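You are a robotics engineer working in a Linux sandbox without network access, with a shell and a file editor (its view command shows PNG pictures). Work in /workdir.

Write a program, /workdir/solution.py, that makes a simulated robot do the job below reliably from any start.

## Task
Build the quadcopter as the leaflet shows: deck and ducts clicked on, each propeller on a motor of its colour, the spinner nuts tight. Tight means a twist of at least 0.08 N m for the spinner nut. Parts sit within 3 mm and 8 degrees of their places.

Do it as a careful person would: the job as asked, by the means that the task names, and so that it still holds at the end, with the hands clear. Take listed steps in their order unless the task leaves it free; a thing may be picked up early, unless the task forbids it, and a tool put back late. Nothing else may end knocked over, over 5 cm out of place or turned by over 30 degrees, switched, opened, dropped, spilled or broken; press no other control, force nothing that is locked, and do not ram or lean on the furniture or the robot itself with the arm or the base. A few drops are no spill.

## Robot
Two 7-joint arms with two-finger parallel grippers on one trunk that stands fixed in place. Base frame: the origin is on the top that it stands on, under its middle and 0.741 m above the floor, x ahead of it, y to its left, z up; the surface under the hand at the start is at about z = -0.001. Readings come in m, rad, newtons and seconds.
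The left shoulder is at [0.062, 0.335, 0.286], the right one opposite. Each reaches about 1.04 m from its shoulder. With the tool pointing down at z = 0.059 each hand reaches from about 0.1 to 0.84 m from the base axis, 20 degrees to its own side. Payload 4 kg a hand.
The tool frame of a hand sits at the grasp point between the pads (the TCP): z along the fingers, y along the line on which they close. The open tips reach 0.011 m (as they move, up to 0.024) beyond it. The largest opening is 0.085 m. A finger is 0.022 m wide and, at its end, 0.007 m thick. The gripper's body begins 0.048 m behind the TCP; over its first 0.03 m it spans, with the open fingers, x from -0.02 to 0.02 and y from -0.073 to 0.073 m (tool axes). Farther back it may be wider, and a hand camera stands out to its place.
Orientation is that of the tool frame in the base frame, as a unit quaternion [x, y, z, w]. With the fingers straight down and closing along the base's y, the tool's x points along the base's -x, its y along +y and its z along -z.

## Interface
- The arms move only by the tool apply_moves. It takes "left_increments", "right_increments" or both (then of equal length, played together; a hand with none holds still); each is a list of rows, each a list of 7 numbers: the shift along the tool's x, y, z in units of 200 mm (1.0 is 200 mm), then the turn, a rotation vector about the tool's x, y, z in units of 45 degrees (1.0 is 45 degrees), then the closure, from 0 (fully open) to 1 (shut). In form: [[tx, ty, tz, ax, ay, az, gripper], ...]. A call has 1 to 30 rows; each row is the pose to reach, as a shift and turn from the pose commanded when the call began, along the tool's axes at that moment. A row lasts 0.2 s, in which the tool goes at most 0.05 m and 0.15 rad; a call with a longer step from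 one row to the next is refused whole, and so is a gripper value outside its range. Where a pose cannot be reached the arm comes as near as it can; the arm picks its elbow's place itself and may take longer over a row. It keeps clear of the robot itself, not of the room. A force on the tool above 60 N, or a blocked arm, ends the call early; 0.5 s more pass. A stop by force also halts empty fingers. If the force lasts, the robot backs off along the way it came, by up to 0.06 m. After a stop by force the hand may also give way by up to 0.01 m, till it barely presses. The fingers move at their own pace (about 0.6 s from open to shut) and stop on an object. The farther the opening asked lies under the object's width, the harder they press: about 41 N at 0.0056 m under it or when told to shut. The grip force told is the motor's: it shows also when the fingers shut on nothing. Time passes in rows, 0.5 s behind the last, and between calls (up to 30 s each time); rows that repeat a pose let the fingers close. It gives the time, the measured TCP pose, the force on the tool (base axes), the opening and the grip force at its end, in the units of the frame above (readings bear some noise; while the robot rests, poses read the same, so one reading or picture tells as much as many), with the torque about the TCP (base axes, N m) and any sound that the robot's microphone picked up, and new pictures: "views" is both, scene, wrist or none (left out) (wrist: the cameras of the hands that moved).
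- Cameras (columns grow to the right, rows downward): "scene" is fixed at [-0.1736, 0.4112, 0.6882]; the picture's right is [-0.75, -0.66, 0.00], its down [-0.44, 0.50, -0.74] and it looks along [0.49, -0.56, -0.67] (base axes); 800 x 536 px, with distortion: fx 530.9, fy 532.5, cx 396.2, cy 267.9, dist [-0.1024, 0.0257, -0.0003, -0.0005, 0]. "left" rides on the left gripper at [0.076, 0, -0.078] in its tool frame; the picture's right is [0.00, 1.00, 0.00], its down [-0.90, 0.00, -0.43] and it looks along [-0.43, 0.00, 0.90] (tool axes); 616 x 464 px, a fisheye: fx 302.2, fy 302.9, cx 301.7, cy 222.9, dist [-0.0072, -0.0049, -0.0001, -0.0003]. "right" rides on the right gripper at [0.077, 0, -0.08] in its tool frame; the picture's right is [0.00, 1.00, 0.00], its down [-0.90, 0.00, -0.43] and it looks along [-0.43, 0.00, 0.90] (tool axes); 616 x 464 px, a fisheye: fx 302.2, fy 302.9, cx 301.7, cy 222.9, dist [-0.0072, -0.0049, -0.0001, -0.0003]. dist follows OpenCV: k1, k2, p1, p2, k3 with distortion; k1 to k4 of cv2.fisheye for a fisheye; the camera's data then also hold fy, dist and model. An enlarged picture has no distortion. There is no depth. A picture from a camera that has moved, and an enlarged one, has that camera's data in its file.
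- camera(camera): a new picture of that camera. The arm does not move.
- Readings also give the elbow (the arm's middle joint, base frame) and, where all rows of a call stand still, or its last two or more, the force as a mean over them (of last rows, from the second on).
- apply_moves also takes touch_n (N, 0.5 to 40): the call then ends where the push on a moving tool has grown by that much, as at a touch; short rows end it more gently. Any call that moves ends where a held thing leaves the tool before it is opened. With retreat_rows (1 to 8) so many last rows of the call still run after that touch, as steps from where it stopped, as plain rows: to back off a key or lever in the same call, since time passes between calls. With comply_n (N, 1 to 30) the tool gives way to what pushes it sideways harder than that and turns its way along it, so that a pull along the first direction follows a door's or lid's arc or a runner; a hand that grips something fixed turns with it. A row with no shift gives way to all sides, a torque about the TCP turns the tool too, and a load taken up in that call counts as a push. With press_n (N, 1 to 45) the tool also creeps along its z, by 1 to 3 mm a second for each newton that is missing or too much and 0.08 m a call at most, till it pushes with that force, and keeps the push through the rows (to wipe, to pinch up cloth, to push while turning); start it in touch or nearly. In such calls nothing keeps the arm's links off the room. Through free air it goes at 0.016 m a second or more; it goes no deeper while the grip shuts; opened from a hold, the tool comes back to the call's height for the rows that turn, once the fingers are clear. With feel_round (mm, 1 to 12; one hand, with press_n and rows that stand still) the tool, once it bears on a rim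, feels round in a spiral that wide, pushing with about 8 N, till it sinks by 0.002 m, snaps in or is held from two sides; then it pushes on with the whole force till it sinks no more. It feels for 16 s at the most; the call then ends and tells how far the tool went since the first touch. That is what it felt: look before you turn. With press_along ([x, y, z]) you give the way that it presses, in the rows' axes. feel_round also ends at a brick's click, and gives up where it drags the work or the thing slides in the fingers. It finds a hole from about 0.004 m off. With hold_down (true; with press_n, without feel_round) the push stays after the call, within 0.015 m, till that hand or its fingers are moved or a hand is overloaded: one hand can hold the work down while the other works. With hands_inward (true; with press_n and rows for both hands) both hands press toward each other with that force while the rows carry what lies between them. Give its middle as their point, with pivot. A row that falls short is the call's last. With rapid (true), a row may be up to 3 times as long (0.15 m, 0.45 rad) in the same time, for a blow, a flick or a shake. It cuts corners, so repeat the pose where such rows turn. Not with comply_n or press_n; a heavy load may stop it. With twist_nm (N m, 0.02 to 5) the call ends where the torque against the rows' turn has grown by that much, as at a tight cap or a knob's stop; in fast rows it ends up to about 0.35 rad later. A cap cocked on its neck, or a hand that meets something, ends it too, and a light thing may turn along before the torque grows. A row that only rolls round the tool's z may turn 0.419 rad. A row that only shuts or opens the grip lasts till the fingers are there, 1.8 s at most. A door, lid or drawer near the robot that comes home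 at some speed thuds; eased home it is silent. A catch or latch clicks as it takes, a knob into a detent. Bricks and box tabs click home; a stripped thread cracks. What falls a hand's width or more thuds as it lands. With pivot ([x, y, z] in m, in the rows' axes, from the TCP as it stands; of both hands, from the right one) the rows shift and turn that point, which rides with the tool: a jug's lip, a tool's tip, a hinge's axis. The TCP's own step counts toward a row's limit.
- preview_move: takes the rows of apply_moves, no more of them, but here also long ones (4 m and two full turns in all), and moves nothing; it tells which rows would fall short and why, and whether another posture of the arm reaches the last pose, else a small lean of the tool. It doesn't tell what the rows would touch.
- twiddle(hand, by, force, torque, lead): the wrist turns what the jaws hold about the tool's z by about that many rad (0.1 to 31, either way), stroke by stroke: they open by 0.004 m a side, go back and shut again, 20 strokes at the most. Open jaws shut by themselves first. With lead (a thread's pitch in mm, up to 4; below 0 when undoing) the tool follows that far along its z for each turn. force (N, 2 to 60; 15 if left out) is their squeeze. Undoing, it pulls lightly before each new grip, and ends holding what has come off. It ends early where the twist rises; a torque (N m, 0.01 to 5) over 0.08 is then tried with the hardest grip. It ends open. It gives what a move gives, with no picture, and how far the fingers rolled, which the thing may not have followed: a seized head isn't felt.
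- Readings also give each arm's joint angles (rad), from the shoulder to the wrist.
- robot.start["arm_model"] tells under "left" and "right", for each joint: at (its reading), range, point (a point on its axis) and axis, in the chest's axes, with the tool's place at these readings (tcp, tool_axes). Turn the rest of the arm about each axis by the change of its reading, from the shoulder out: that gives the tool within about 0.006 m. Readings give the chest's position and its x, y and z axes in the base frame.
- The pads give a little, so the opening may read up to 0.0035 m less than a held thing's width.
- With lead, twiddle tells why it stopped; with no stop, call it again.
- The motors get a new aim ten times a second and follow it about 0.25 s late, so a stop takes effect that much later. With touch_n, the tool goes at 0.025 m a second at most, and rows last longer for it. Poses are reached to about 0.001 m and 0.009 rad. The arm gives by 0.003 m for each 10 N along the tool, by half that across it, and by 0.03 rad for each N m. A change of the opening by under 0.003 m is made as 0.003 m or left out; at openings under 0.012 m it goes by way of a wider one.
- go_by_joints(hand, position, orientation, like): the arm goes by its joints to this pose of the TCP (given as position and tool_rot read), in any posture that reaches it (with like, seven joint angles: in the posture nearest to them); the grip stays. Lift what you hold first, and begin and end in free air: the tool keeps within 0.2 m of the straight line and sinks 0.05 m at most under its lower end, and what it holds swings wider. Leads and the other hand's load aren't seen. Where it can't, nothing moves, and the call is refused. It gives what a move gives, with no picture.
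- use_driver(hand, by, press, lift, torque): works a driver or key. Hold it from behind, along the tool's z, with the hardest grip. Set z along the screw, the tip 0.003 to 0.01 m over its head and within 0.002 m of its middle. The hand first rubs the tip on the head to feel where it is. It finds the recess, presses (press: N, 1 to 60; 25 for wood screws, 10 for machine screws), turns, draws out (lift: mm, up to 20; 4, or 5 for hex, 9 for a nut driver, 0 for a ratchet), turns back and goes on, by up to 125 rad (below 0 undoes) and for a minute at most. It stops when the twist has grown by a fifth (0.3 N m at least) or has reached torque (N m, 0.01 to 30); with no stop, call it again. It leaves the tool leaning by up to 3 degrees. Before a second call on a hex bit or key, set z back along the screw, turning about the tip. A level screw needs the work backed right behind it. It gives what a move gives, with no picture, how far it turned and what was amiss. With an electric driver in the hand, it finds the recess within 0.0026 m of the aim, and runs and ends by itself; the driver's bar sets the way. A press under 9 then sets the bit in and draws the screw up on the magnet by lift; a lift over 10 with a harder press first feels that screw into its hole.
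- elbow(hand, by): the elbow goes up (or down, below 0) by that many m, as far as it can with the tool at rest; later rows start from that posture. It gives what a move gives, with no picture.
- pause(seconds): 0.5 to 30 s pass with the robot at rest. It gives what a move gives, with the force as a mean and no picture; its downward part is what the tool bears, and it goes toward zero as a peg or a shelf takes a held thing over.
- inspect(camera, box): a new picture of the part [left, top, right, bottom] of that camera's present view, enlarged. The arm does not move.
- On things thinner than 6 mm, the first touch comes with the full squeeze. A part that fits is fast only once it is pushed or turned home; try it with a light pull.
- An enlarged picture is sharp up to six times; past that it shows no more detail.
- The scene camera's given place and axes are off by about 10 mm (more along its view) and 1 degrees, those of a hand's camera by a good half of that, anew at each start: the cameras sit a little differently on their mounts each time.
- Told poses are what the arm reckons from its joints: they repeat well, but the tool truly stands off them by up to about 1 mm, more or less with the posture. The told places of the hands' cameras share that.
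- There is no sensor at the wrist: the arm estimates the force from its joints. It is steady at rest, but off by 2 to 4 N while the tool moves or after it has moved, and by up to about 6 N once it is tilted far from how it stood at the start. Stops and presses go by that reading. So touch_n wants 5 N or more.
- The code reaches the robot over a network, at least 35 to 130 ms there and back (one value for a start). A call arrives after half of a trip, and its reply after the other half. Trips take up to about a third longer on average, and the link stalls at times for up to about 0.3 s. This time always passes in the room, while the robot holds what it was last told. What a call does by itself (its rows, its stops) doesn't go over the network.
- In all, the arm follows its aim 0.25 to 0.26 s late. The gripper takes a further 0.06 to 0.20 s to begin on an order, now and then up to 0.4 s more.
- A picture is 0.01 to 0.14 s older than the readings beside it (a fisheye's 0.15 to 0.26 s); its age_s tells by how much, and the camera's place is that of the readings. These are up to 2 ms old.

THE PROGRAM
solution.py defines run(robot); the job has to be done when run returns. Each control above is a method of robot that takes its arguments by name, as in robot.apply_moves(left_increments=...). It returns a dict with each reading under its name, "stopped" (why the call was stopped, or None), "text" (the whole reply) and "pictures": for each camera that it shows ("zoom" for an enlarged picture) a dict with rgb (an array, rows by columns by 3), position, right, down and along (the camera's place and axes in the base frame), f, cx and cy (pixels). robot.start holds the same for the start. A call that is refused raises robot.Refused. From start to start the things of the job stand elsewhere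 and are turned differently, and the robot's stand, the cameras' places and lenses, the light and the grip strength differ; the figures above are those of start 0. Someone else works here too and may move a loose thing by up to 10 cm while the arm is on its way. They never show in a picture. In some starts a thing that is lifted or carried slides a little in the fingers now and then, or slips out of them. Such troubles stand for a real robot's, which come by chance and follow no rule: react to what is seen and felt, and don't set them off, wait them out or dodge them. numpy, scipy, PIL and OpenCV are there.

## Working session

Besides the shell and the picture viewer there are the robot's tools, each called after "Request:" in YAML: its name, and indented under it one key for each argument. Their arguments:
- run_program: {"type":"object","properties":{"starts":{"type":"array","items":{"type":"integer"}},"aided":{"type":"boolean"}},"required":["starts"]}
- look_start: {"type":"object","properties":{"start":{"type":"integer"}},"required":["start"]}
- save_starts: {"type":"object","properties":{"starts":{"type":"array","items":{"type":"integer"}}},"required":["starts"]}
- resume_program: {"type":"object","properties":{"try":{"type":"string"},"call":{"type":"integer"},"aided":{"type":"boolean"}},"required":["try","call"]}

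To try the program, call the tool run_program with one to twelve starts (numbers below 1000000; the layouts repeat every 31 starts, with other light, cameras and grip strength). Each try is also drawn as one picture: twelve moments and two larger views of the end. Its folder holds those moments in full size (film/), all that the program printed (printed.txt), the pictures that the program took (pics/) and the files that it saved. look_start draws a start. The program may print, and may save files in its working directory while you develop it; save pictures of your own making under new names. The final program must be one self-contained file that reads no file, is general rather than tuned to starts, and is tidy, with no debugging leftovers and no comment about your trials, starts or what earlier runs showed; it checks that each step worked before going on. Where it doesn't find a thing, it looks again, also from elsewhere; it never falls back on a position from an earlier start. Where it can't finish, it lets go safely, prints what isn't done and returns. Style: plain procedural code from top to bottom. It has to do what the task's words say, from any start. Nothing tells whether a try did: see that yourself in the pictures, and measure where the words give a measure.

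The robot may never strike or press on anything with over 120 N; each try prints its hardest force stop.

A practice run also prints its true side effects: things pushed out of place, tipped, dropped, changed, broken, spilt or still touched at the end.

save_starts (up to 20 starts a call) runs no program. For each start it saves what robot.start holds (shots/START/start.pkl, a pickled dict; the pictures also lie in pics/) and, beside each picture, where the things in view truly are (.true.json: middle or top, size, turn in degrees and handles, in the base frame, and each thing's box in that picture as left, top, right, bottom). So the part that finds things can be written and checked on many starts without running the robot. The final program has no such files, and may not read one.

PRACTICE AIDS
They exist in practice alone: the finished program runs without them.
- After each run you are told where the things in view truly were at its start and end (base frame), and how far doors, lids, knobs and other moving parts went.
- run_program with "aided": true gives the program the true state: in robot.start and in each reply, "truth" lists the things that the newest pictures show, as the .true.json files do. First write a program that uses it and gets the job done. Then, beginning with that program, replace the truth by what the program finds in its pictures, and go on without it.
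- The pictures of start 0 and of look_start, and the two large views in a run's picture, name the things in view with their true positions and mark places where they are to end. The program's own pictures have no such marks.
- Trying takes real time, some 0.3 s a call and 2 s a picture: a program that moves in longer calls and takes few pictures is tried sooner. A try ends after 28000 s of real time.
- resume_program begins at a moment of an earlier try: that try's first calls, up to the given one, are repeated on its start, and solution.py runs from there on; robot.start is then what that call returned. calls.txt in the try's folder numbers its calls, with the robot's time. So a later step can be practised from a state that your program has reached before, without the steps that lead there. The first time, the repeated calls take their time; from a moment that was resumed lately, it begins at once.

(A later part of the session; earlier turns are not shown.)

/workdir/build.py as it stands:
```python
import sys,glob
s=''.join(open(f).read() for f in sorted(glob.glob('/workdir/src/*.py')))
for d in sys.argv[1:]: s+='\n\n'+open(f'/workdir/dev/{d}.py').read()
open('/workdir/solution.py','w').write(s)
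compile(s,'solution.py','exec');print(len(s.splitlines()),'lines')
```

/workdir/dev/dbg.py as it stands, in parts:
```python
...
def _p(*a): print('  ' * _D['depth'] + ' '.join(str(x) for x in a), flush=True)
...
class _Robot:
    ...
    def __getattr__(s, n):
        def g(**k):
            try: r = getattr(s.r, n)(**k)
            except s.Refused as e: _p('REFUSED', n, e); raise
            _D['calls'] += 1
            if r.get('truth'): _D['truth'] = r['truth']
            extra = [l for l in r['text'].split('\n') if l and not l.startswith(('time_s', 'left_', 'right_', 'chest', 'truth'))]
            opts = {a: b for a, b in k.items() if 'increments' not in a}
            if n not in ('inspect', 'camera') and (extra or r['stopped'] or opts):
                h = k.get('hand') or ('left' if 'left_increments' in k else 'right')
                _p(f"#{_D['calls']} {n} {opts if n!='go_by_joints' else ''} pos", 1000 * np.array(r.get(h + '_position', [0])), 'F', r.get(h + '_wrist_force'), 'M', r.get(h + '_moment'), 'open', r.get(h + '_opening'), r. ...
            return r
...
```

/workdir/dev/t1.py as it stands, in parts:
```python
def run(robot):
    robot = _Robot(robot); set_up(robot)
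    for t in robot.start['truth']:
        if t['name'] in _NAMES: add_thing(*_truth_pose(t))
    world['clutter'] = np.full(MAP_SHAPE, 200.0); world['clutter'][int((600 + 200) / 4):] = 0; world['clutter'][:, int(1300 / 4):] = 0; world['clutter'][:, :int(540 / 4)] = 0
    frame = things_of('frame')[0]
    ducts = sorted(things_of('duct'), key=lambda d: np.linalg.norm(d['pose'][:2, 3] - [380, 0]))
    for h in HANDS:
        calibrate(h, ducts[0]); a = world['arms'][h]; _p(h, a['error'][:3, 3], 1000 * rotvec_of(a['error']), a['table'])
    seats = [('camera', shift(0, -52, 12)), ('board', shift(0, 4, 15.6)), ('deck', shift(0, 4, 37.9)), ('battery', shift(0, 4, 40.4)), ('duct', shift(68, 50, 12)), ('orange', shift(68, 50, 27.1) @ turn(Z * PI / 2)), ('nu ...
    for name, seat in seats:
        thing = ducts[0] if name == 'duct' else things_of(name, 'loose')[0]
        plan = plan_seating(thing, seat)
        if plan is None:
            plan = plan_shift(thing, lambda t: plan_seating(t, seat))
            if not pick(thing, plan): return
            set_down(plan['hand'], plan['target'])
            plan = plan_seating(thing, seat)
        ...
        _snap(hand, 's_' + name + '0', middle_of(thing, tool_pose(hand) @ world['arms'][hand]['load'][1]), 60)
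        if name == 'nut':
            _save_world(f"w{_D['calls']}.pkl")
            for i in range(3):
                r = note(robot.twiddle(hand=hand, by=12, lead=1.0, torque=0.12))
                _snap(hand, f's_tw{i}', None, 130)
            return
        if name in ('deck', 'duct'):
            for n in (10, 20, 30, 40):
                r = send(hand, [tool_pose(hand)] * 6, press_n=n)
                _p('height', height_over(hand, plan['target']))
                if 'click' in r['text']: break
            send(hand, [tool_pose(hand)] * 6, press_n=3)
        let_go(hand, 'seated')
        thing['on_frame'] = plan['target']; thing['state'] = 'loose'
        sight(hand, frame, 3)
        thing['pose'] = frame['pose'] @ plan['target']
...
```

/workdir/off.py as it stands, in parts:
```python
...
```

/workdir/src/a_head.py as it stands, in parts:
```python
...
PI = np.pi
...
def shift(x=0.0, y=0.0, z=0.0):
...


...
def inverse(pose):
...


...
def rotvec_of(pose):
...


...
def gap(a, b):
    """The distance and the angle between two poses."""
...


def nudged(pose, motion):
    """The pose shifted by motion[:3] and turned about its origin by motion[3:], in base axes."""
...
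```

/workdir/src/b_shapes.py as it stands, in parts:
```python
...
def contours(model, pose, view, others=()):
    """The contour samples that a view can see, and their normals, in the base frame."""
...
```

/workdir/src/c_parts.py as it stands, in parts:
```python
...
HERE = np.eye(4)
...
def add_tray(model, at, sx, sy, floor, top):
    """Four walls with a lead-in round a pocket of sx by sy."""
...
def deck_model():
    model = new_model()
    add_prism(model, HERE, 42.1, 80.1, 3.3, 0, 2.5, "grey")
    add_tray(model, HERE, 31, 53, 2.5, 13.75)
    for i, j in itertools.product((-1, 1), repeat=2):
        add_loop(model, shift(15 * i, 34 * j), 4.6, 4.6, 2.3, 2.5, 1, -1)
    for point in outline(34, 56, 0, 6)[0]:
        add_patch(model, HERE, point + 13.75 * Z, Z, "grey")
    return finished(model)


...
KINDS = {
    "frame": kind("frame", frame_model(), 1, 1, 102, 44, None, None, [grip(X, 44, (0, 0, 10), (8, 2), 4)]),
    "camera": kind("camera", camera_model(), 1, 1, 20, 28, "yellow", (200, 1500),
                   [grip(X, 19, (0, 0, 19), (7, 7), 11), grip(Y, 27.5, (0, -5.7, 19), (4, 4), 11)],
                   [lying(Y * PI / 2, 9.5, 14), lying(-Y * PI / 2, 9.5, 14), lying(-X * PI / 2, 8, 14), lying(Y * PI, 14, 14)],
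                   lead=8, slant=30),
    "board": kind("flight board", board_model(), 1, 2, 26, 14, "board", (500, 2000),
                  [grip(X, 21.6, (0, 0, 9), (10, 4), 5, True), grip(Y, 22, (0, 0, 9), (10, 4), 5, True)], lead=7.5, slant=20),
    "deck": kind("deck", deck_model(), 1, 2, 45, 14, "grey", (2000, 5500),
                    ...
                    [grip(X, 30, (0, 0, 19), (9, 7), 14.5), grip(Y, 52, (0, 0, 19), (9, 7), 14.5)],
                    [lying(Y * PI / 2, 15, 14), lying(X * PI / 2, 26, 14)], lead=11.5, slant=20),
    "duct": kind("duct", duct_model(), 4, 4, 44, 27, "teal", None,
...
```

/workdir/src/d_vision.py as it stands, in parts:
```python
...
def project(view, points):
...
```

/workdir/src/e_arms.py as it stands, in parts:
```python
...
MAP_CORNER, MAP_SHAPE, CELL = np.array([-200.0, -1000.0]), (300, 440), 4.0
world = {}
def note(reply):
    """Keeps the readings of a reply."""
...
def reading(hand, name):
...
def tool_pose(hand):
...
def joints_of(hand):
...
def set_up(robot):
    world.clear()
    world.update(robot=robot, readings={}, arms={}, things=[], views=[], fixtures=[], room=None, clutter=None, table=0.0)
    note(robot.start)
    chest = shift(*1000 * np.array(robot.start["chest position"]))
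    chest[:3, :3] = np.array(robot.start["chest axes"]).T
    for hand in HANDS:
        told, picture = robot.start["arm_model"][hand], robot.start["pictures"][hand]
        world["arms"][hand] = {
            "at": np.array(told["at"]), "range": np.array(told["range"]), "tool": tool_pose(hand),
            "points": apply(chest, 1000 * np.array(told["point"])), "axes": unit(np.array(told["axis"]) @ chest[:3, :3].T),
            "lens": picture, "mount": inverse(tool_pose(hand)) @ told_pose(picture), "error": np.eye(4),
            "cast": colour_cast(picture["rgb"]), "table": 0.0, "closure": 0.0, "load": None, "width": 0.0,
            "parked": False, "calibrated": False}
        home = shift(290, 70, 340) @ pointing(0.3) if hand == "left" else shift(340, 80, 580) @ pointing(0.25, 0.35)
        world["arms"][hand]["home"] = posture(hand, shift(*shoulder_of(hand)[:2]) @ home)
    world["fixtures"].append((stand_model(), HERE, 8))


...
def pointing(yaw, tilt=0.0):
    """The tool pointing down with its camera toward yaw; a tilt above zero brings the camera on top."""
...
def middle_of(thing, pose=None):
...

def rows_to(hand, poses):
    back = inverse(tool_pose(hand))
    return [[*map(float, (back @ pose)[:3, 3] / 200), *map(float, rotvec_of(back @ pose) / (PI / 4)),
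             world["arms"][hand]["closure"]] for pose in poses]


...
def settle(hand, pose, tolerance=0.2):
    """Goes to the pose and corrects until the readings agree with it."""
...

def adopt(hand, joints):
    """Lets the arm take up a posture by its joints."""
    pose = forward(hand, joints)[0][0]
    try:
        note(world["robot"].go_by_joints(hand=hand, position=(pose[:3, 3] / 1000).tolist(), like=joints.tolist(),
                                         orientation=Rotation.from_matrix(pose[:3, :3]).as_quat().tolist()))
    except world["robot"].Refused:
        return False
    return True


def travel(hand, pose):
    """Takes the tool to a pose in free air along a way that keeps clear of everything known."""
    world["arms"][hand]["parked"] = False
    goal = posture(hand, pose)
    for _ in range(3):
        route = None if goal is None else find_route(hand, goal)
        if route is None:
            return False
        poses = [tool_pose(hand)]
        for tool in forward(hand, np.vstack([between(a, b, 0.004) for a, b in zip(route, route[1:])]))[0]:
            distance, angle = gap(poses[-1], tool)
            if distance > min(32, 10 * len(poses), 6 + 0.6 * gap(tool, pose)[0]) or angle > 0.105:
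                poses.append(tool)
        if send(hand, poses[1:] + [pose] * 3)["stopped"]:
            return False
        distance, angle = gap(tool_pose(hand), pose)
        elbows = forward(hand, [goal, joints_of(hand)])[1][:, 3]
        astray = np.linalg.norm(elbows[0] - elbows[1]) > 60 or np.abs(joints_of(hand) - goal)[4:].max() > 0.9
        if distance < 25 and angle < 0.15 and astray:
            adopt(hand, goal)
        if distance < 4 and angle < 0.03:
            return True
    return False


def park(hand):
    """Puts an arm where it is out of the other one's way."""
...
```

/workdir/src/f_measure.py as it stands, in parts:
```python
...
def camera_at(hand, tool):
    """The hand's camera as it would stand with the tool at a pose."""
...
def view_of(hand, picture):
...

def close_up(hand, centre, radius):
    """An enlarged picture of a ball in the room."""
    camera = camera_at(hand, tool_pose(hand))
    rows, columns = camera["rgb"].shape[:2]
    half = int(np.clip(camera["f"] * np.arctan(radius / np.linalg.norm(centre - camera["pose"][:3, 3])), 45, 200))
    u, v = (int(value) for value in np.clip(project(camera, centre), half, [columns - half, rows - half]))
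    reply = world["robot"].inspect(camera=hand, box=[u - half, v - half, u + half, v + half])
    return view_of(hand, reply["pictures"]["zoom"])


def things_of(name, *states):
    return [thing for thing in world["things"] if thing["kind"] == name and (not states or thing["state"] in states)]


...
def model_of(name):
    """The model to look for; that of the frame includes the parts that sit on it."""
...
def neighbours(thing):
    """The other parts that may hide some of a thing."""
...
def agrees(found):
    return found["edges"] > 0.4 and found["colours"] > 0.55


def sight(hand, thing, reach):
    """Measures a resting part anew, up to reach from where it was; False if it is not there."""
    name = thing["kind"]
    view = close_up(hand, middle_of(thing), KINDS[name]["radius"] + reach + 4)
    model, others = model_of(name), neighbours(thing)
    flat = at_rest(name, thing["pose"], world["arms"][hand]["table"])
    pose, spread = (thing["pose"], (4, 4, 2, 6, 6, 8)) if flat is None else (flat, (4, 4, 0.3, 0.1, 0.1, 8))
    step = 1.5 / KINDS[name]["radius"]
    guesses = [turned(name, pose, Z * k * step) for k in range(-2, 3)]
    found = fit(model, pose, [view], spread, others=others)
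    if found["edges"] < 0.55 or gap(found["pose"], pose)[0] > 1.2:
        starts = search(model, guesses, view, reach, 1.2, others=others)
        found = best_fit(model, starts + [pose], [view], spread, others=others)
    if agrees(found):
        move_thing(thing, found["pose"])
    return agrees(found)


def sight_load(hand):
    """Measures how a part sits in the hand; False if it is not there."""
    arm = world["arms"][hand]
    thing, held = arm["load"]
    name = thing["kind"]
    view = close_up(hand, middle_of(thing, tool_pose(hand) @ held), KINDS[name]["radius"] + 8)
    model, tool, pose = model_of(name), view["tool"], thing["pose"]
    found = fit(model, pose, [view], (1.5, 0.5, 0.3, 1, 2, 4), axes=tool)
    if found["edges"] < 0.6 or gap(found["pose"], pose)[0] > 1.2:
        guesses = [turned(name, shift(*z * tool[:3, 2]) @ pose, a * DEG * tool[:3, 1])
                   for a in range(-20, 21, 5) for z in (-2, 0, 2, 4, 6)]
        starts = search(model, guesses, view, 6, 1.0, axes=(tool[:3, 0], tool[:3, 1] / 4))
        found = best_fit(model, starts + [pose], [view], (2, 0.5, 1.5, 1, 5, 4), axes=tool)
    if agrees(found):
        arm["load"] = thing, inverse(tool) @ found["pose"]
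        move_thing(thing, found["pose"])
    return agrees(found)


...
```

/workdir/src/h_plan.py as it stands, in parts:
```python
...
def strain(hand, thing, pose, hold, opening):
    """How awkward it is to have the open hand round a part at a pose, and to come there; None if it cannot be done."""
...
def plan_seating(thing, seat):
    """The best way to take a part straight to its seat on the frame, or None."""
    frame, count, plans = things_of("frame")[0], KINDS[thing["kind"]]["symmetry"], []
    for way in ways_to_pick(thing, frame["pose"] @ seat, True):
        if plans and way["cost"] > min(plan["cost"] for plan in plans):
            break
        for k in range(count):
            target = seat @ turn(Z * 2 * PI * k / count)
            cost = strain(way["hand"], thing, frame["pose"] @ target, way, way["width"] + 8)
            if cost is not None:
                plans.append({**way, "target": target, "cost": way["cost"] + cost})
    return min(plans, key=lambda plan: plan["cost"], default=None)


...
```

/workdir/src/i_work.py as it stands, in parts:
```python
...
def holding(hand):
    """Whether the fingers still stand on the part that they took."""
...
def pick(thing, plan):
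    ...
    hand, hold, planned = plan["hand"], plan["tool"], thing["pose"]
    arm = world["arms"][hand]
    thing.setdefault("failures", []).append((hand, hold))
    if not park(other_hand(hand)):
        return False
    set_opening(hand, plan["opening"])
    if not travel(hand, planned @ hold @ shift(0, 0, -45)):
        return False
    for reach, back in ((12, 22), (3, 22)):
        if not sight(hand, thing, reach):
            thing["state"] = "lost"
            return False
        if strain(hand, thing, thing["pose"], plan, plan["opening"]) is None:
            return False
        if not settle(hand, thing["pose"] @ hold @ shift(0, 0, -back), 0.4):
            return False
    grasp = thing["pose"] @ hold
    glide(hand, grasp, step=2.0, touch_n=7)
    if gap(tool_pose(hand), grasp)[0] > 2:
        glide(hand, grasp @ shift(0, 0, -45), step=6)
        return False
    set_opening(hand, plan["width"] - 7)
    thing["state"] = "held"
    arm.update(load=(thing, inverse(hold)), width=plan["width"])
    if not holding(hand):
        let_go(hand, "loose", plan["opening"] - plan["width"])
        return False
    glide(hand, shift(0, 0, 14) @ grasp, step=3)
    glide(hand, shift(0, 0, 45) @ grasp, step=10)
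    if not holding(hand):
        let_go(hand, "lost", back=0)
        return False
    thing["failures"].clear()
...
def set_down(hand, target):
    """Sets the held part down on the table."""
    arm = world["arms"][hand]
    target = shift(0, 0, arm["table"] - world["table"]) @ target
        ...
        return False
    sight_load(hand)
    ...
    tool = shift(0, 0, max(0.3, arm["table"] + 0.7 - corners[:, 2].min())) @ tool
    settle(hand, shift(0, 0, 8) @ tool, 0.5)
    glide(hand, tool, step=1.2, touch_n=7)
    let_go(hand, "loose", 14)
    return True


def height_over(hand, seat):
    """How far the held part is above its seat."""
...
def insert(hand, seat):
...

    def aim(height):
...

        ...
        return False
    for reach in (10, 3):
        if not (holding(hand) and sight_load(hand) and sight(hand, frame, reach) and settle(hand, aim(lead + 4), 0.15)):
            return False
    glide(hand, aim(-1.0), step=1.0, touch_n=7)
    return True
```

View /workdir/tmp/m.png

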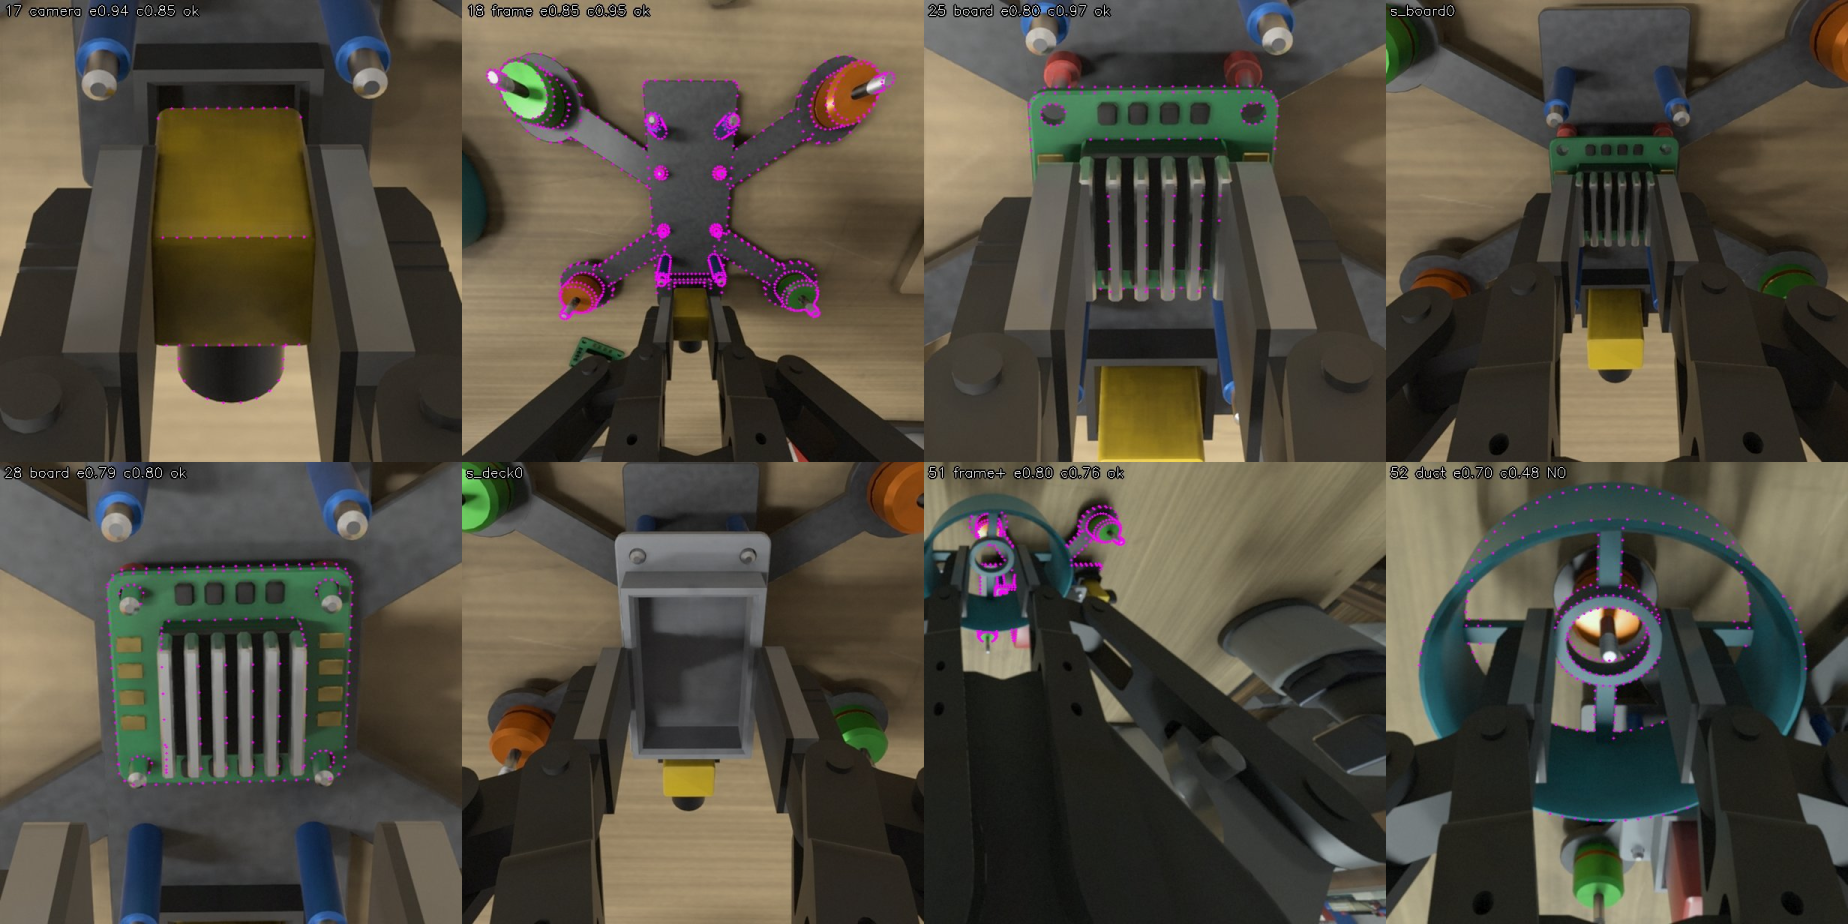

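```bash
cd /workdir
sed -i "s/not l.startswith(('time_s', 'left_', 'right_', 'chest', 'truth'))/not l.startswith(('time_s', 'left_', 'right_', 'chest', 'truth', 'left joints', 'right joints'))/" dev/dbg.py
cat > dev/t2.py <<'E'
def run(robot):
    robot = _Robot(robot); set_up(robot)
    world['clutter'] = np.full(MAP_SHAPE, 200.0)
    h = 'right'; park('left')
    travel(h, shift(330, -70, 170) @ pointing(0.0))
    cmd = tool_pose(h)
    def go(d, n=1, rep=2, **k):
        nonlocal cmd
        rows = [[*map(float, cmd[:3, :3].T @ np.array(d) * min(1, (i + 1) / n) / 200), 0, 0, 0, 0] for i in range(n + rep)]
        note(robot.apply_moves(right_increments=rows, **k)); cmd = shift(*d) @ cmd
        _p(d, n, rep, 'err', tool_pose(h)[:3, 3] - cmd[:3, 3], 'rot', 1000 * rotvec_of(tool_pose(h) @ inverse(cmd)), 'F', reading(h, 'wrist_force'), list(joints_of(h).tolist()))
    for i in range(3): go([0, 0, 0])
    for i in range(4): go([0, 0, -4], 2)
    for i in range(5): go([0.3, 0, 0])
    for i in range(6): go([-0.3, 0, 0])
    for i in range(5): go([0, 0.3, 0])
    for i in range(6): go([0, -0.3, 0])
    for i in range(4): go([0, 0, -4], 4)
    for i in range(4): go([0.3, 0, -3], 3)
    for i in range(4): go([0, 0.3, -3], 3)
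    for i in range(4): go([0, 0, -4], 4, 0)
    for i in range(3): go([0, 0, 0], 4, 6)
    for i in range(3):
        go([0, 0, 20], 2); go([0, 0, -20], 2)
    for i in range(3):
        go([0, 0, 20], 2); go([0, 0, -20], 10)
    for i in range(3):
        go([0, 0, 20], 2); go([0, 0, -20], 10, 10)
E
python3 build.py dbg t2
```

```text
1432 lines
```

Request:
run_program:
  starts: [2]
  aided: true

```text
start 2: the program ran to its end; ended at 125 s after 70 calls; force stops 0; side effects: none; picture: runs/009_start2/film.png
truly, at the start (base frame, m): quadcopter frame middle [0.322, -0.07, 0.016], turned -86.0 degrees; flight board middle [0.189, 0.0, 0.001], turned 155.0 degrees; small camera middle [0.51, -0.112, 0.008], turned 6.0 degrees; flight battery middle [0.058, -0.211, 0.008], turned -111.0 degrees; orange propeller middle [0.296, -0.266, 0.014], turned -88.0 degrees; green propeller middle [0.338, -0.265, 0.014], turned -88.0 degrees; green propeller middle [0.38, -0.263, 0.014], turned -88.0 degrees; orange propeller middle [0.422, -0.262, 0.014], turned -88.0 degrees; battery deck middle [0.308, -0.354, 0.001], turned -85.0 degrees; propeller duct middle [0.332, 0.235, 0.007], turned -10.0 degrees; propeller duct middle [0.324, 0.095, 0.007], turned 112.0 degrees; propeller duct middle [0.564, 0.259, 0.007], turned -100.0 degrees; propeller duct middle [0.448, 0.091, 0.007], turned -102.0 degrees; spinner nut middle [0.474, -0.065, 0.002], turned 28.0 degrees; spinner nut middle [0.487, -0.001, 0.002], turned -19.0 degrees; spinner nut middle [0.421, -0.076, 0.002], turned 12.0 degrees
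truly, at the end (base frame, m): quadcopter frame middle [0.322, -0.07, 0.016], turned -86.0 degrees; flight board middle [0.189, 0.0, 0.001], turned 155.0 degrees; small camera middle [0.51, -0.112, 0.008], turned 6.0 degrees; flight battery middle [0.058, -0.211, 0.008], turned -111.0 degrees; orange propeller middle [0.296, -0.266, 0.014], turned -88.0 degrees; green propeller middle [0.338, -0.265, 0.014], turned -88.0 degrees; green propeller middle [0.38, -0.263, 0.014], turned -88.0 degrees; orange propeller middle [0.422, -0.262, 0.014], turned -88.0 degrees; battery deck middle [0.308, -0.354, 0.001], turned -85.0 degrees; propeller duct middle [0.332, 0.235, 0.007], turned -10.0 degrees; propeller duct middle [0.324, 0.095, 0.007], turned 112.0 degrees; propeller duct middle [0.564, 0.259, 0.007], turned -100.0 degrees; propeller duct middle [0.448, 0.091, 0.007], turned -102.0 degrees; spinner nut middle [0.474, -0.065, 0.002], turned 28.0 degrees; spinner nut middle [0.487, -0.001, 0.002], turned -19.0 degrees; spinner nut middle [0.421, -0.076, 0.002], turned 12.0 degrees
 F [-0.3 -1.7  2.6] [0.848, 0.468, 0.113, 2.042, -0.082, 0.632, -0.684]
[0, 0, 0] 4 6 err [0.7 0.2 0.1] rot [0. 0. 0.] F [-0.3 -1.8  2.4] [0.848, 0.468, 0.113, 2.042, -0.082, 0.632, -0.684]
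[0, 0, 0] 4 6 err [0.7 0.2 0.1] rot [0. 0. 0.] F [-0.4 -1.6  2.5] [0.848, 0.468, 0.113, 2.042, -0.082, 0.632, -0.684]
[0, 0, 20] 2 2 err [ 0.4 -0.2 -0. ] rot [ 2. -0.  0.] F [-0.6 -1.   1.6] [0.853, 0.424, 0.119, 2.023, -0.073, 0.695, -0.693]
[0, 0, -20] 2 2 err [ 0.4 -0.3 -0.2] rot [0. 0. 0.] F [-1.6 -2.3  0.3] [0.846, 0.468, 0.112, 2.044, -0.082, 0.632, -0.684]
[0, 0, 20] 2 2 err [ 0.7 -0.3 -0. ] rot [0. 0. 0.] F [-0.7 -1.7  1.8] [0.852, 0.424, 0.117, 2.023, -0.073, 0.695, -0.693]
[0, 0, -20] 2 2 err [ 0.3 -0.5 -0.5] rot [0. 0. 0.] F [-2.4 -0.3  1.7] [0.845, 0.468, 0.11, 2.046, -0.08, 0.63, -0.686]
[0, 0, 20] 2 2 err [ 0.7 -0.3  0.1] rot [0. 0. 0.] F [ 0.2 -1.5  0.7] [0.85, 0.426, 0.115, 2.023, -0.072, 0.695, -0.695]
[0, 0, -20] 2 2 err [ 0.3 -0.4 -0.3] rot [0. 0. 0.] F [ 0.8 -0.7 -0.2] [0.845, 0.468, 0.108, 2.046, -0.08, 0.63, -0.686]
[0, 0, 20] 2 2 err [ 0.5 -0.5 -0. ] rot [0. 0. 0.] F [-1.6  1.1 -0.7] [0.85, 0.424, 0.115, 2.023, -0.072, 0.695, -0.695]
[0, 0, -20] 10 2 err [ 0.8 -0.1 -0. ] rot [0. 0. 0.] F [ 0.  -0.6  2.9] [0.843, 0.468, 0.108, 2.044, -0.079, 0.632, -0.688]
[0, 0, 20] 2 2 err [ 0.6 -0.3  0.6] rot [0. 0. 0.] F [-0.4 -1.8  1.8] [0.848, 0.424, 0.113, 2.021, -0.07, 0.696, -0.696]
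[0, 0, -20] 10 2 err [ 0.9 -0.2 -0.7] rot [0. 0. 0.] F [-1.6 -0.7  1. ] [0.841, 0.468, 0.106, 2.044, -0.079, 0.63, -0.688]
[0, 0, 20] 2 2 err [0.8 0.  0.2] rot [0. 0. 0.] F [-2.3  0.   1.2] [0.846, 0.426, 0.112, 2.021, -0.068, 0.696, -0.696]
[0, 0, -20] 10 2 err [ 0.2  0.5 -0.2] rot [0. 0. 0.] F [-1.5 -2.1  1.8] [0.843, 0.468, 0.105, 2.044, -0.077, 0.632, -0.691]
[0, 0, 20] 2 2 err [ 0.3  0.4 -0. ] rot [0. 0. 0.] F [ 0.3 -0.7  0.6] [0.848, 0.426, 0.11, 2.021, -0.068, 0.695, -0.7]
[0, 0, -20] 10 10 err [ 0.4  0.4 -0. ] rot [0. 0. 0.] F [ 0.4 -1.2  0.5] [0.841, 0.468, 0.103, 2.044, -0.075, 0.632, -0.691]
[0, 0, 20] 2 2 err [0.2 0.4 0.1] rot [0. 0. 0.] F [-1.3 -1.7  0.6] [0.846, 0.424, 0.108, 2.021, -0.066, 0.696, -0.7]
[0, 0, -20] 10 10 err [ 0.3  0.1 -0.7] rot [0. 0. 0.] F [ 1.3 -0.9  1.1] [0.841, 0.468, 0.103, 2.044, -0.075, 0.63, -0.693]
[0, 0, 20] 2 2 err [0.3 0.3 0.1] rot [0. 0. 0.] F [-0.7  0.3  0.4] [0.846, 0.424, 0.108, 2.023, -0.066, 0.695, -0.702]
[0, 0, -20] 10 10 err [ 0.4  0.2 -0.2] rot [0. 0. 0.] F [-0.5 -0.8  0.4] [0.84, 0.468, 0.101, 2.044, -0.073, 0.632, -0.693]
```

```bash
cd /workdir && cat $(ls -d runs/* | tail -1)/printed.txt | cut -c1-200
```

```text
> travel left [349.93 400.11 340.  ] yaw 17.2 tilt 180.0 [call 0 t 0.0]
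< travel True  (3.5s)
> travel right [330. -70. 170.] yaw 0.0 tilt 180.0 [call 2 t 8.1]
< travel True  (3.2s)
[0, 0, 0] 1 2 err [ 0.1 -0.1 -0.1] rot [0. 0. 0.] F [-0.4 -1.3 -0.2] [0.843, 0.326, 0.099, 1.955, -0.04, 0.86, -0.726]
[0, 0, 0] 1 2 err [ 0.1 -0.1 -0.1] rot [0. 0. 0.] F [-0.5 -1.1 -0.2] [0.843, 0.326, 0.099, 1.955, -0.04, 0.86, -0.726]
[0, 0, 0] 1 2 err [ 0.1 -0.1 -0.1] rot [0. 0. 0.] F [-0.6 -1.3 -0.1] [0.843, 0.326, 0.099, 1.955, -0.04, 0.86, -0.726]
[0, 0, -4] 2 2 err [ 0.1  0.1 -0.4] rot [0. 0. 0.] F [ 1.1 -1.5  0.7] [0.841, 0.333, 0.099, 1.96, -0.04, 0.846, -0.724]
[0, 0, -4] 2 2 err [ 0.1  0.2 -0.2] rot [0. 0. 0.] F [-1.5 -1.1  1.8] [0.841, 0.34, 0.098, 1.965, -0.042, 0.836, -0.724]
[0, 0, -4] 2 2 err [ 0.2  0.  -0.1] rot [0. 0. 0.] F [ 0.1 -0.7  0.1] [0.84, 0.347, 0.098, 1.972, -0.042, 0.822, -0.723]
[0, 0, -4] 2 2 err [ 0.3  0.  -0.1] rot [0. 0. 0.] F [-0.5 -0.3  1.7] [0.84, 0.354, 0.098, 1.977, -0.044, 0.81, -0.723]
[0.3, 0, 0] 1 2 err [ 0.1  0.  -0.1] rot [0. 0. 0.] F [-0.6 -0.2  1.6] [0.84, 0.354, 0.098, 1.977, -0.044, 0.81, -0.723]
[0.3, 0, 0] 1 2 err [-0.3  0.  -0.1] rot [0. 0. 0.] F [-0.4 -0.3  1.8] [0.84, 0.354, 0.098, 1.977, -0.044, 0.81, -0.723]
[0.3, 0, 0] 1 2 err [0.2 0.1 0.1] rot [0. 0. 0.] F [ 1.2 -1.2  0.8] [0.838, 0.354, 0.098, 1.976, -0.044, 0.81, -0.721]
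[0.3, 0, 0] 1 2 err [-0.   0.1  0.1] rot [0. 0. 0.] F [ 1.2 -1.1  0.8] [0.838, 0.356, 0.098, 1.976, -0.044, 0.81, -0.721]
[0.3, 0, 0] 1 2 err [-0.3  0.1  0.1] rot [0. 0. 0.] F [ 1.1 -1.1  0.7] [0.838, 0.356, 0.098, 1.976, -0.044, 0.81, -0.721]
[-0.3, 0, 0] 1 2 err [-0.   0.1  0.1] rot [0. 0. 0.] F [ 1.1 -1.2  0.6] [0.838, 0.356, 0.098, 1.976, -0.044, 0.81, -0.721]
[-0.3, 0, 0] 1 2 err [0.3 0.1 0.1] rot [0. 0. 0.] F [ 1.2 -1.2  0.8] [0.838, 0.356, 0.098, 1.976, -0.044, 0.81, -0.721]
[-0.3, 0, 0] 1 2 err [0.6 0.1 0.1] rot [0. 0. 0.] F [ 1.3 -1.3  0.8] [0.838, 0.356, 0.098, 1.976, -0.044, 0.81, -0.721]
[-0.3, 0, 0] 1 2 err [0.9 0.1 0.1] rot [0. 0. 0.] F [ 1.3 -1.2  0.8] [0.838, 0.356, 0.098, 1.976, -0.044, 0.81, -0.721]
[-0.3, 0, 0] 1 2 err [ 0.6 -0.1 -0.1] rot [0. 0. 0.] F [-1.  -0.3  1.4] [0.838, 0.354, 0.096, 1.977, -0.044, 0.808, -0.721]
[-0.3, 0, 0] 1 2 err [ 0.8  0.1 -0.5] rot [0. 0. 0.] F [-1.2 -0.4  1.3] [0.838, 0.354, 0.096, 1.977, -0.044, 0.808, -0.721]
[0, 0.3, 0] 1 2 err [ 0.2  0.4 -0.2] rot [0. 0. 0.] F [-0.8  1.5  1.4] [0.841, 0.354, 0.096, 1.977, -0.044, 0.808, -0.724]
[0, 0.3, 0] 1 2 err [ 0.2  0.1 -0.2] rot [0. 0. 0.] F [-0.9  1.4  1.5] [0.841, 0.354, 0.096, 1.977, -0.044, 0.808, -0.724]
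[0, 0.3, 0] 1 2 err [ 0.2 -0.2 -0.2] rot [0. 0. 0.] F [-0.8  1.6  1.5] [0.841, 0.354, 0.096, 1.977, -0.044, 0.808, -0.724]
[0, 0.3, 0] 1 2 err [ 0.2 -0.5 -0.2] rot [0. 0. 0.] F [-0.8  1.4  1.6] [0.841, 0.354, 0.096, 1.977, -0.044, 0.808, -0.724]
[0, 0.3, 0] 1 2 err [ 1.  -0.4 -0.5] rot [0. 0. 0.] F [-1.4  0.3  1.6] [0.84, 0.356, 0.096, 1.974, -0.044, 0.81, -0.724]
[0, -0.3, 0] 1 2 err [ 1.  -0.1 -0.4] rot [0. 0. 0.] F [-1.5  0.5  1.5] [0.84, 0.356, 0.096, 1.974, -0.044, 0.81, -0.724]
[0, -0.3, 0] 1 2 err [ 0.2 -0.2 -0.1] rot [0. 0. 0.] F [ 0.3 -1.7  1.6] [0.84, 0.354, 0.096, 1.977, -0.044, 0.808, -0.724]
[0, -0.3, 0] 1 2 err [ 0.2  0.1 -0.2] rot [0. 0. 0.] F [ 0.4 -1.8  1.5] [0.84, 0.354, 0.096, 1.977, -0.044, 0.808, -0.724]
[0, -0.3, 0] 1 2 err [ 0.2  0.4 -0.2] rot [0. 0. 0.] F [ 0.5 -1.3  1.6] [0.84, 0.354, 0.096, 1.977, -0.044, 0.808, -0.724]
[0, -0.3, 0] 1 2 err [ 0.2  0.7 -0.2] rot [0. 0. 0.] F [ 0.5 -1.7  1.6] [0.84, 0.354, 0.096, 1.977, -0.044, 0.808, -0.724]
[0, -0.3, 0] 1 2 err [ 0.9  0.3 -0.4] rot [0. 0. 0.] F [ 0.2 -1.4  1.5] [0.838, 0.354, 0.096, 1.977, -0.044, 0.808, -0.721]
[0, 0, -4] 4 2 err [ 0.4 -0.4 -0.1] rot [0. 0. 0.] F [-0.2 -0.9  2.8] [0.838, 0.36, 0.096, 1.986, -0.045, 0.796, -0.721]
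[0, 0, -4] 4 2 err [ 0.6 -0.2  0.1] rot [0. 0. 0.] F [-1.7 -3.7  1.7] [0.836, 0.368, 0.094, 1.99, -0.045, 0.784, -0.719]
[0, 0, -4] 4 2 err [ 0.3 -0.2 -0.4] rot [0. 0. 0.] F [-1.1 -0.5  2.3] [0.862, 0.375, 0.127, 1.998, -0.065, 0.77, -0.7]
[0, 0, -4] 4 2 err [0.3 0.  0.4] rot [0. 0. 0.] F [-0.3 -0.4  1.3] [0.86, 0.382, 0.126, 2.002, -0.066, 0.759, -0.7]
[0.3, 0, -3] 3 2 err [0.2 0.2 0.1] rot [0. 0. 0.] F [-0.5 -1.5  1.7] [0.86, 0.389, 0.126, 2.005, -0.066, 0.749, -0.698]
[0.3, 0, -3] 3 2 err [-0.1  0.1 -0.5] rot [0. 0. 0.] F [-1.2 -1.8  0.6] [0.859, 0.396, 0.124, 2.009, -0.068, 0.738, -0.696]
[0.3, 0, -3] 3 2 err [-0.   0.5  0.2] rot [0. 0. 0.] F [-1.3 -0.3  1.4] [0.857, 0.401, 0.124, 2.011, -0.07, 0.731, -0.696]
[0.3, 0, -3] 3 2 err [ 0.5  0.  -0. ] rot [0. 0. 0.] F [-1.1 -1.2  1.4] [0.855, 0.408, 0.122, 2.014, -0.072, 0.721, -0.693]
[0, 0.3, -3] 3 2 err [ 0.9 -0.2 -0.4] rot [0. 0. 0.] F [-0.2 -1.5  1.3] [0.853, 0.415, 0.122, 2.018, -0.072, 0.71, -0.691]
[0, 0.3, -3] 3 2 err [ 0.2  0.6 -0.5] rot [0. 0. 0.] F [-0.6  0.1  2.1] [0.855, 0.421, 0.12, 2.021, -0.073, 0.7, -0.693]
[0, 0.3, -3] 3 2 err [ 0.4  0.3 -0.1] rot [0. 0. 0.] F [-1.  -1.6  3.2] [0.853, 0.428, 0.12, 2.023, -0.075, 0.693, -0.691]
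[0, 0.3, -3] 3 2 err [ 0.3 -0.1 -0.1] rot [0. 0. 0.] F [ 0.9 -0.7  2. ] [0.853, 0.433, 0.119, 2.026, -0.075, 0.684, -0.689]
[0, 0, -4] 4 0 err [ 0.4 -0.3 -0.6] rot [0. 0. 0.] F [-0.5 -1.7  0.2] [0.852, 0.443, 0.117, 2.032, -0.079, 0.668, -0.688]
[0, 0, -4] 4 0 err [ 0.6  0.4 -0.2] rot [0. 0. 0.] F [-1.2 -0.5  0.1] [0.85, 0.45, 0.115, 2.035, -0.079, 0.658, -0.688]
[0, 0, -4] 4 0 err [ 0.8  0.2 -0.2] rot [0. 0. 0.] F [-2.5 -1.9  2.2] [0.848, 0.459, 0.115, 2.039, -0.082, 0.644, -0.686]
[0, 0, -4] 4 0 err [ 0.7  0.2 -0.2] rot [0. 0. 0.] F [-0.3 -1.7  2.4] [0.848, 0.468, 0.113, 2.042, -0.084, 0.632, -0.684]
[0, 0, 0] 4 6 err [0.7 0.2 0.1] rot [0. 0. 0.] F [-0.3 -1.7  2.6] [0.848, 0.468, 0.113, 2.042, -0.082, 0.632, -0.684]
[0, 0, 0] 4 6 err [0.7 0.2 0.1] rot [0. 0. 0.] F [-0.3 -1.8  2.4] [0.848, 0.468, 0.113, 2.042, -0.082, 0.632, -0.684]
[0, 0, 0] 4 6 err [0.7 0.2 0.1] rot [0. 0. 0.] F [-0.4 -1.6  2.5] [0.848, 0.468, 0.113, 2.042, -0.082, 0.632, -0.684]
[0, 0, 20] 2 2 err [ 0.4 -0.2 -0. ] rot [ 2. -0.  0.] F [-0.6 -1.   1.6] [0.853, 0.424, 0.119, 2.023, -0.073, 0.695, -0.693]
[0, 0, -20] 2 2 err [ 0.4 -0.3 -0.2] rot [0. 0. 0.] F [-1.6 -2.3  0.3] [0.846, 0.468, 0.112, 2.044, -0.082, 0.632, -0.684]
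[0, 0, 20] 2 2 err [ 0.7 -0.3 -0. ] rot [0. 0. 0.] F [-0.7 -1.7  1.8] [0.852, 0.424, 0.117, 2.023, -0.073, 0.695, -0.693]
[0, 0, -20] 2 2 err [ 0.3 -0.5 -0.5] rot [0. 0. 0.] F [-2.4 -0.3  1.7] [0.845, 0.468, 0.11, 2.046, -0.08, 0.63, -0.686]
[0, 0, 20] 2 2 err [ 0.7 -0.3  0.1] rot [0. 0. 0.] F [ 0.2 -1.5  0.7] [0.85, 0.426, 0.115, 2.023, -0.072, 0.695, -0.695]
[0, 0, -20] 2 2 err [ 0.3 -0.4 -0.3] rot [0. 0. 0.] F [ 0.8 -0.7 -0.2] [0.845, 0.468, 0.108, 2.046, -0.08, 0.63, -0.686]
[0, 0, 20] 2 2 err [ 0.5 -0.5 -0. ] rot [0. 0. 0.] F [-1.6  1.1 -0.7] [0.85, 0.424, 0.115, 2.023, -0.072, 0.695, -0.695]
[0, 0, -20] 10 2 err [ 0.8 -0.1 -0. ] rot [0. 0. 0.] F [ 0.  -0.6  2.9] [0.843, 0.468, 0.108, 2.044, -0.079, 0.632, -0.688]
[0, 0, 20] 2 2 err [ 0.6 -0.3  0.6] rot [0. 0. 0.] F [-0.4 -1.8  1.8] [0.848, 0.424, 0.113, 2.021, -0.07, 0.696, -0.696]
[0, 0, -20] 10 2 err [ 0.9 -0.2 -0.7] rot [0. 0. 0.] F [-1.6 -0.7  1. ] [0.841, 0.468, 0.106, 2.044, -0.079, 0.63, -0.688]
[0, 0, 20] 2 2 err [0.8 0.  0.2] rot [0. 0. 0.] F [-2.3  0.   1.2] [0.846, 0.426, 0.112, 2.021, -0.068, 0.696, -0.696]
[0, 0, -20] 10 2 err [ 0.2  0.5 -0.2] rot [0. 0. 0.] F [-1.5 -2.1  1.8] [0.843, 0.468, 0.105, 2.044, -0.077, 0.632, -0.691]
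[0, 0, 20] 2 2 err [ 0.3  0.4 -0. ] rot [0. 0. 0.] F [ 0.3 -0.7  0.6] [0.848, 0.426, 0.11, 2.021, -0.068, 0.695, -0.7]
[0, 0, -20] 10 10 err [ 0.4  0.4 -0. ] rot [0. 0. 0.] F [ 0.4 -1.2  0.5] [0.841, 0.468, 0.103, 2.044, -0.075, 0.632, -0.691]
[0, 0, 20] 2 2 err [0.2 0.4 0.1] rot [0. 0. 0.] F [-1.3 -1.7  0.6] [0.846, 0.424, 0.108, 2.021, -0.066, 0.696, -0.7]
[0, 0, -20] 10 10 err [ 0.3  0.1 -0.7] rot [0. 0. 0.] F [ 1.3 -0.9  1.1] [0.841, 0.468, 0.103, 2.044, -0.075, 0.63, -0.693]
[0, 0, 20] 2 2 err [0.3 0.3 0.1] rot [0. 0. 0.] F [-0.7  0.3  0.4] [0.846, 0.424, 0.108, 2.023, -0.066, 0.695, -0.702]
[0, 0, -20] 10 10 err [ 0.4  0.2 -0.2] rot [0. 0. 0.] F [-0.5 -0.8  0.4] [0.84, 0.468, 0.101, 2.044, -0.073, 0.632, -0.693]
```

```bash
cd /workdir
python3 - <<'E'
p='/workdir/src/e_arms.py';s=open(p).read()
a=s.index('def rows_to');b=s.index('def adopt')
s=s[:a]+'''def track_aim(hand, aim=None):
    """Keeps up with the commanded pose, from which rows count; aim is where the last call should have left it.

    The joints move in steps, so the readings scatter round that pose and are averaged.
    """
    arm, told = world["arms"][hand], tool_pose(hand)
    if aim is None or gap(aim, told)[0] > 1.6 or gap(aim, told)[1] > 0.012:
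        arm.update(aim=told, samples=0)
    else:
        arm["samples"] = min(arm["samples"] + 1, 3 if gap(aim, arm["aim"])[0] > 100 else 6)
        arm["aim"] = nudged(aim, np.r_[told[:3, 3] - aim[:3, 3], rotvec_of(told @ inverse(aim))] / arm["samples"])


def send(hand, poses, **options):
    """Takes the tool through the poses; the reply tells if it was stopped."""
    arm = world["arms"][hand]
    for first in range(0, len(poses), 30):
        part = poses[first:first + 30]
        steps = [inverse(arm["aim"]) @ pose for pose in part]
        rows = [np.r_[step[:3, 3] / 200, rotvec_of(step) / (PI / 4), arm["closure"]].tolist() for step in steps]
        reply = note(world["robot"].apply_moves(**{f"{hand}_increments": rows}, **options))
        track_aim(hand, None if reply["stopped"] or "press_n" in options else part[-1])
        if reply["stopped"] or gap(tool_pose(hand), part[-1])[0] > 8 or gap(tool_pose(hand), part[-1])[1] > 0.03:
            break
    return reply


def glide(hand, pose, step=15.0, **options):
    """Goes to the pose in a straight line, by so many mm a row."""
    start = world["arms"][hand]["aim"]
    distance, angle = gap(start, pose)
    count = int(max(distance / step, angle / 0.1)) + 1
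    motion = np.r_[pose[:3, 3] - start[:3, 3], rotvec_of(pose @ inverse(start))]
    return send(hand, [nudged(start, motion * (k + 1) / count) for k in range(count)] + [pose], **options)


def arrive(hand, pose, step=8.0):
    return not glide(hand, pose, step)["stopped"] and gap(tool_pose(hand), pose)[0] < 2


def set_opening(hand, opening):
    arm = world["arms"][hand]
    arm["closure"] = float(np.clip(1 - opening / 85.5, 0, 1))
    return send(hand, [arm["aim"]])


'''+s[b:]
s=s.replace('''    except world["robot"].Refused:
        return False
    return True
''','''    except world["robot"].Refused:
        return
    track_aim(hand)
''')
s=s.replace('''"tool": tool_pose(hand),
''','''"tool": tool_pose(hand), "aim": tool_pose(hand), "samples": 1,
''')
s=s.replace("poses = [tool_pose(hand)]\n",'poses = [world["arms"][hand]["aim"]]\n').replace("[pose] * 3","[pose] * 2")
open(p,'w').write(s)

p='/workdir/src/f_measure.py';s=open(p).read()
a=s.index('def close_up');b=s.index('def things_of')
s=s[:a]+'''def close_up(hand, points, margin):
    """An enlarged picture of some points in the room and a margin round them."""
    camera = camera_at(hand, tool_pose(hand))
    rows, columns = camera["rgb"].shape[:2]
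    pixels = project(camera, np.atleast_2d(points))
    margin *= camera["f"] / np.linalg.norm(np.atleast_2d(points) - camera["pose"][:3, 3], axis=1).min()
    half = int(np.clip(np.ptp(pixels, axis=0).max() / 2 + margin, 45, 190))
    u, v = (int(value) for value in np.clip((pixels.min(0) + pixels.max(0)) / 2, half, [columns - half, 0.86 * rows - half]))
    reply = world["robot"].inspect(camera=hand, box=[u - half, v - half, u + half, v + half])
    return view_of(hand, reply["pictures"]["zoom"])


def portrait(hand, model, pose, margin):
    """An enlarged picture of what the hand's camera should see of a part."""
    points = contours(model, pose, camera_at(hand, tool_pose(hand)))[0]
    return close_up(hand, points if len(points) else pose[:3, 3], margin)


'''+s[b:]
s=s.replace('''    view = close_up(hand, middle_of(thing), KINDS[name]["radius"] + reach + 4)
    model, others = model_of(name), neighbours(thing)
''','''    model = model_of(name)
    view, others = portrait(hand, model, thing["pose"], reach + 3), neighbours(thing)
''')
s=s.replace('''    view = close_up(hand, middle_of(thing, tool_pose(hand) @ held), KINDS[name]["radius"] + 8)
    model, tool, pose = model_of(name), view["tool"], thing["pose"]
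''','''    model = model_of(name)
    view = portrait(hand, model, tool_pose(hand) @ held, 8)
    tool, pose = view["tool"], thing["pose"]
''')
s=s.replace('''    return found["edges"] > 0.4 and found["colours"] > 0.55''','''    return found["edges"] > 0.42 and found["edges"] + found["colours"] / 2 > 0.85''')
open(p,'w').write(s)

p='/workdir/src/i_work.py';s=open(p).read()
s=s.replace('''    for reach, back in ((12, 22), (3, 22)):
        if not sight(hand, thing, reach):
            thing["state"] = "lost"
            return False
        if strain(hand, thing, thing["pose"], plan, plan["opening"]) is None:
            return False
        if not settle(hand, thing["pose"] @ hold @ shift(0, 0, -back), 0.4):
            return False
''','''    for reach in (12, 3):
        if not sight(hand, thing, reach):
            thing["state"] = "lost"
            return False
        if strain(hand, thing, thing["pose"], plan, plan["opening"]) is None:
            return False
        if not arrive(hand, thing["pose"] @ hold @ shift(0, 0, -22)):
            return False
''')
s=s.replace('''    arm.update(load=(thing, inverse(hold)), width=plan["width"])
''','''    arm.update(load=(thing, shift(*(inverse(tool_pose(hand)) @ grasp)[:3, 3] * [1, 0, 1]) @ inverse(hold)), width=plan["width"])
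''')
s=s.replace("    settle(hand, shift(0, 0, 8) @ tool, 0.5)\n","    glide(hand, shift(0, 0, 8) @ tool, step=6)\n")
a=s.index('    for reach in (10, 3):')
s=s[:a]+'''    for reach in (10, 3):
        if not (holding(hand) and sight_load(hand) and sight(hand, frame, reach) and arrive(hand, aim(lead + 2 + reach / 3))):
            return False
    send(hand, [aim(height) for height in np.arange(lead + 2, -1.1, -1.0)], touch_n=12)
    if height_over(hand, seat) > 2.2:
        print("height", height_over(hand, seat))
        send(hand, [arm["aim"]] * 2, press_n=12, feel_round=2, press_along=(-arm["aim"][2, :3]).tolist())
    return True
'''
open(p,'w').write(s)
p='/workdir/src/h_plan.py';s=open(p).read()
s=s.replace('''                plans.append({**way, "target": target, "cost": way["cost"] + cost})
    return min(plans''','''                outward = (target @ way["tool"])[:2, 0] @ seat[:2, 3] / 100
                plans.append({**way, "target": target, "cost": way["cost"] + cost + 0.7 + outward})
    return min(plans''')
open(p,'w').write(s)
p='/workdir/src/c_parts.py';s=open(p).read()
s=s.replace("add_tray(model, HERE, 31, 53, 2.5, 13.75)","add_tray(model, HERE, 31, 53, 2.5, 13.75)").replace("lead=11.5","lead=9.5").replace("lead=7.5","lead=7")
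open(p,'w').write(s)
p='/workdir/dev/t1.py';s=open(p).read()
s=s.replace("shift(0, -52, 12)","shift(0, -51.8, 12)").replace("15.6","16.1").replace("37.9","38.2").replace("40.4","42.7").replace("'click'","'snap'")
s=s.replace("for n in (10, 20, 30, 40):","for n in (15, 25, 35, 45):")
open(p,'w').write(s)
E
python3 build.py dbg t1
```

```text
1463 lines
```

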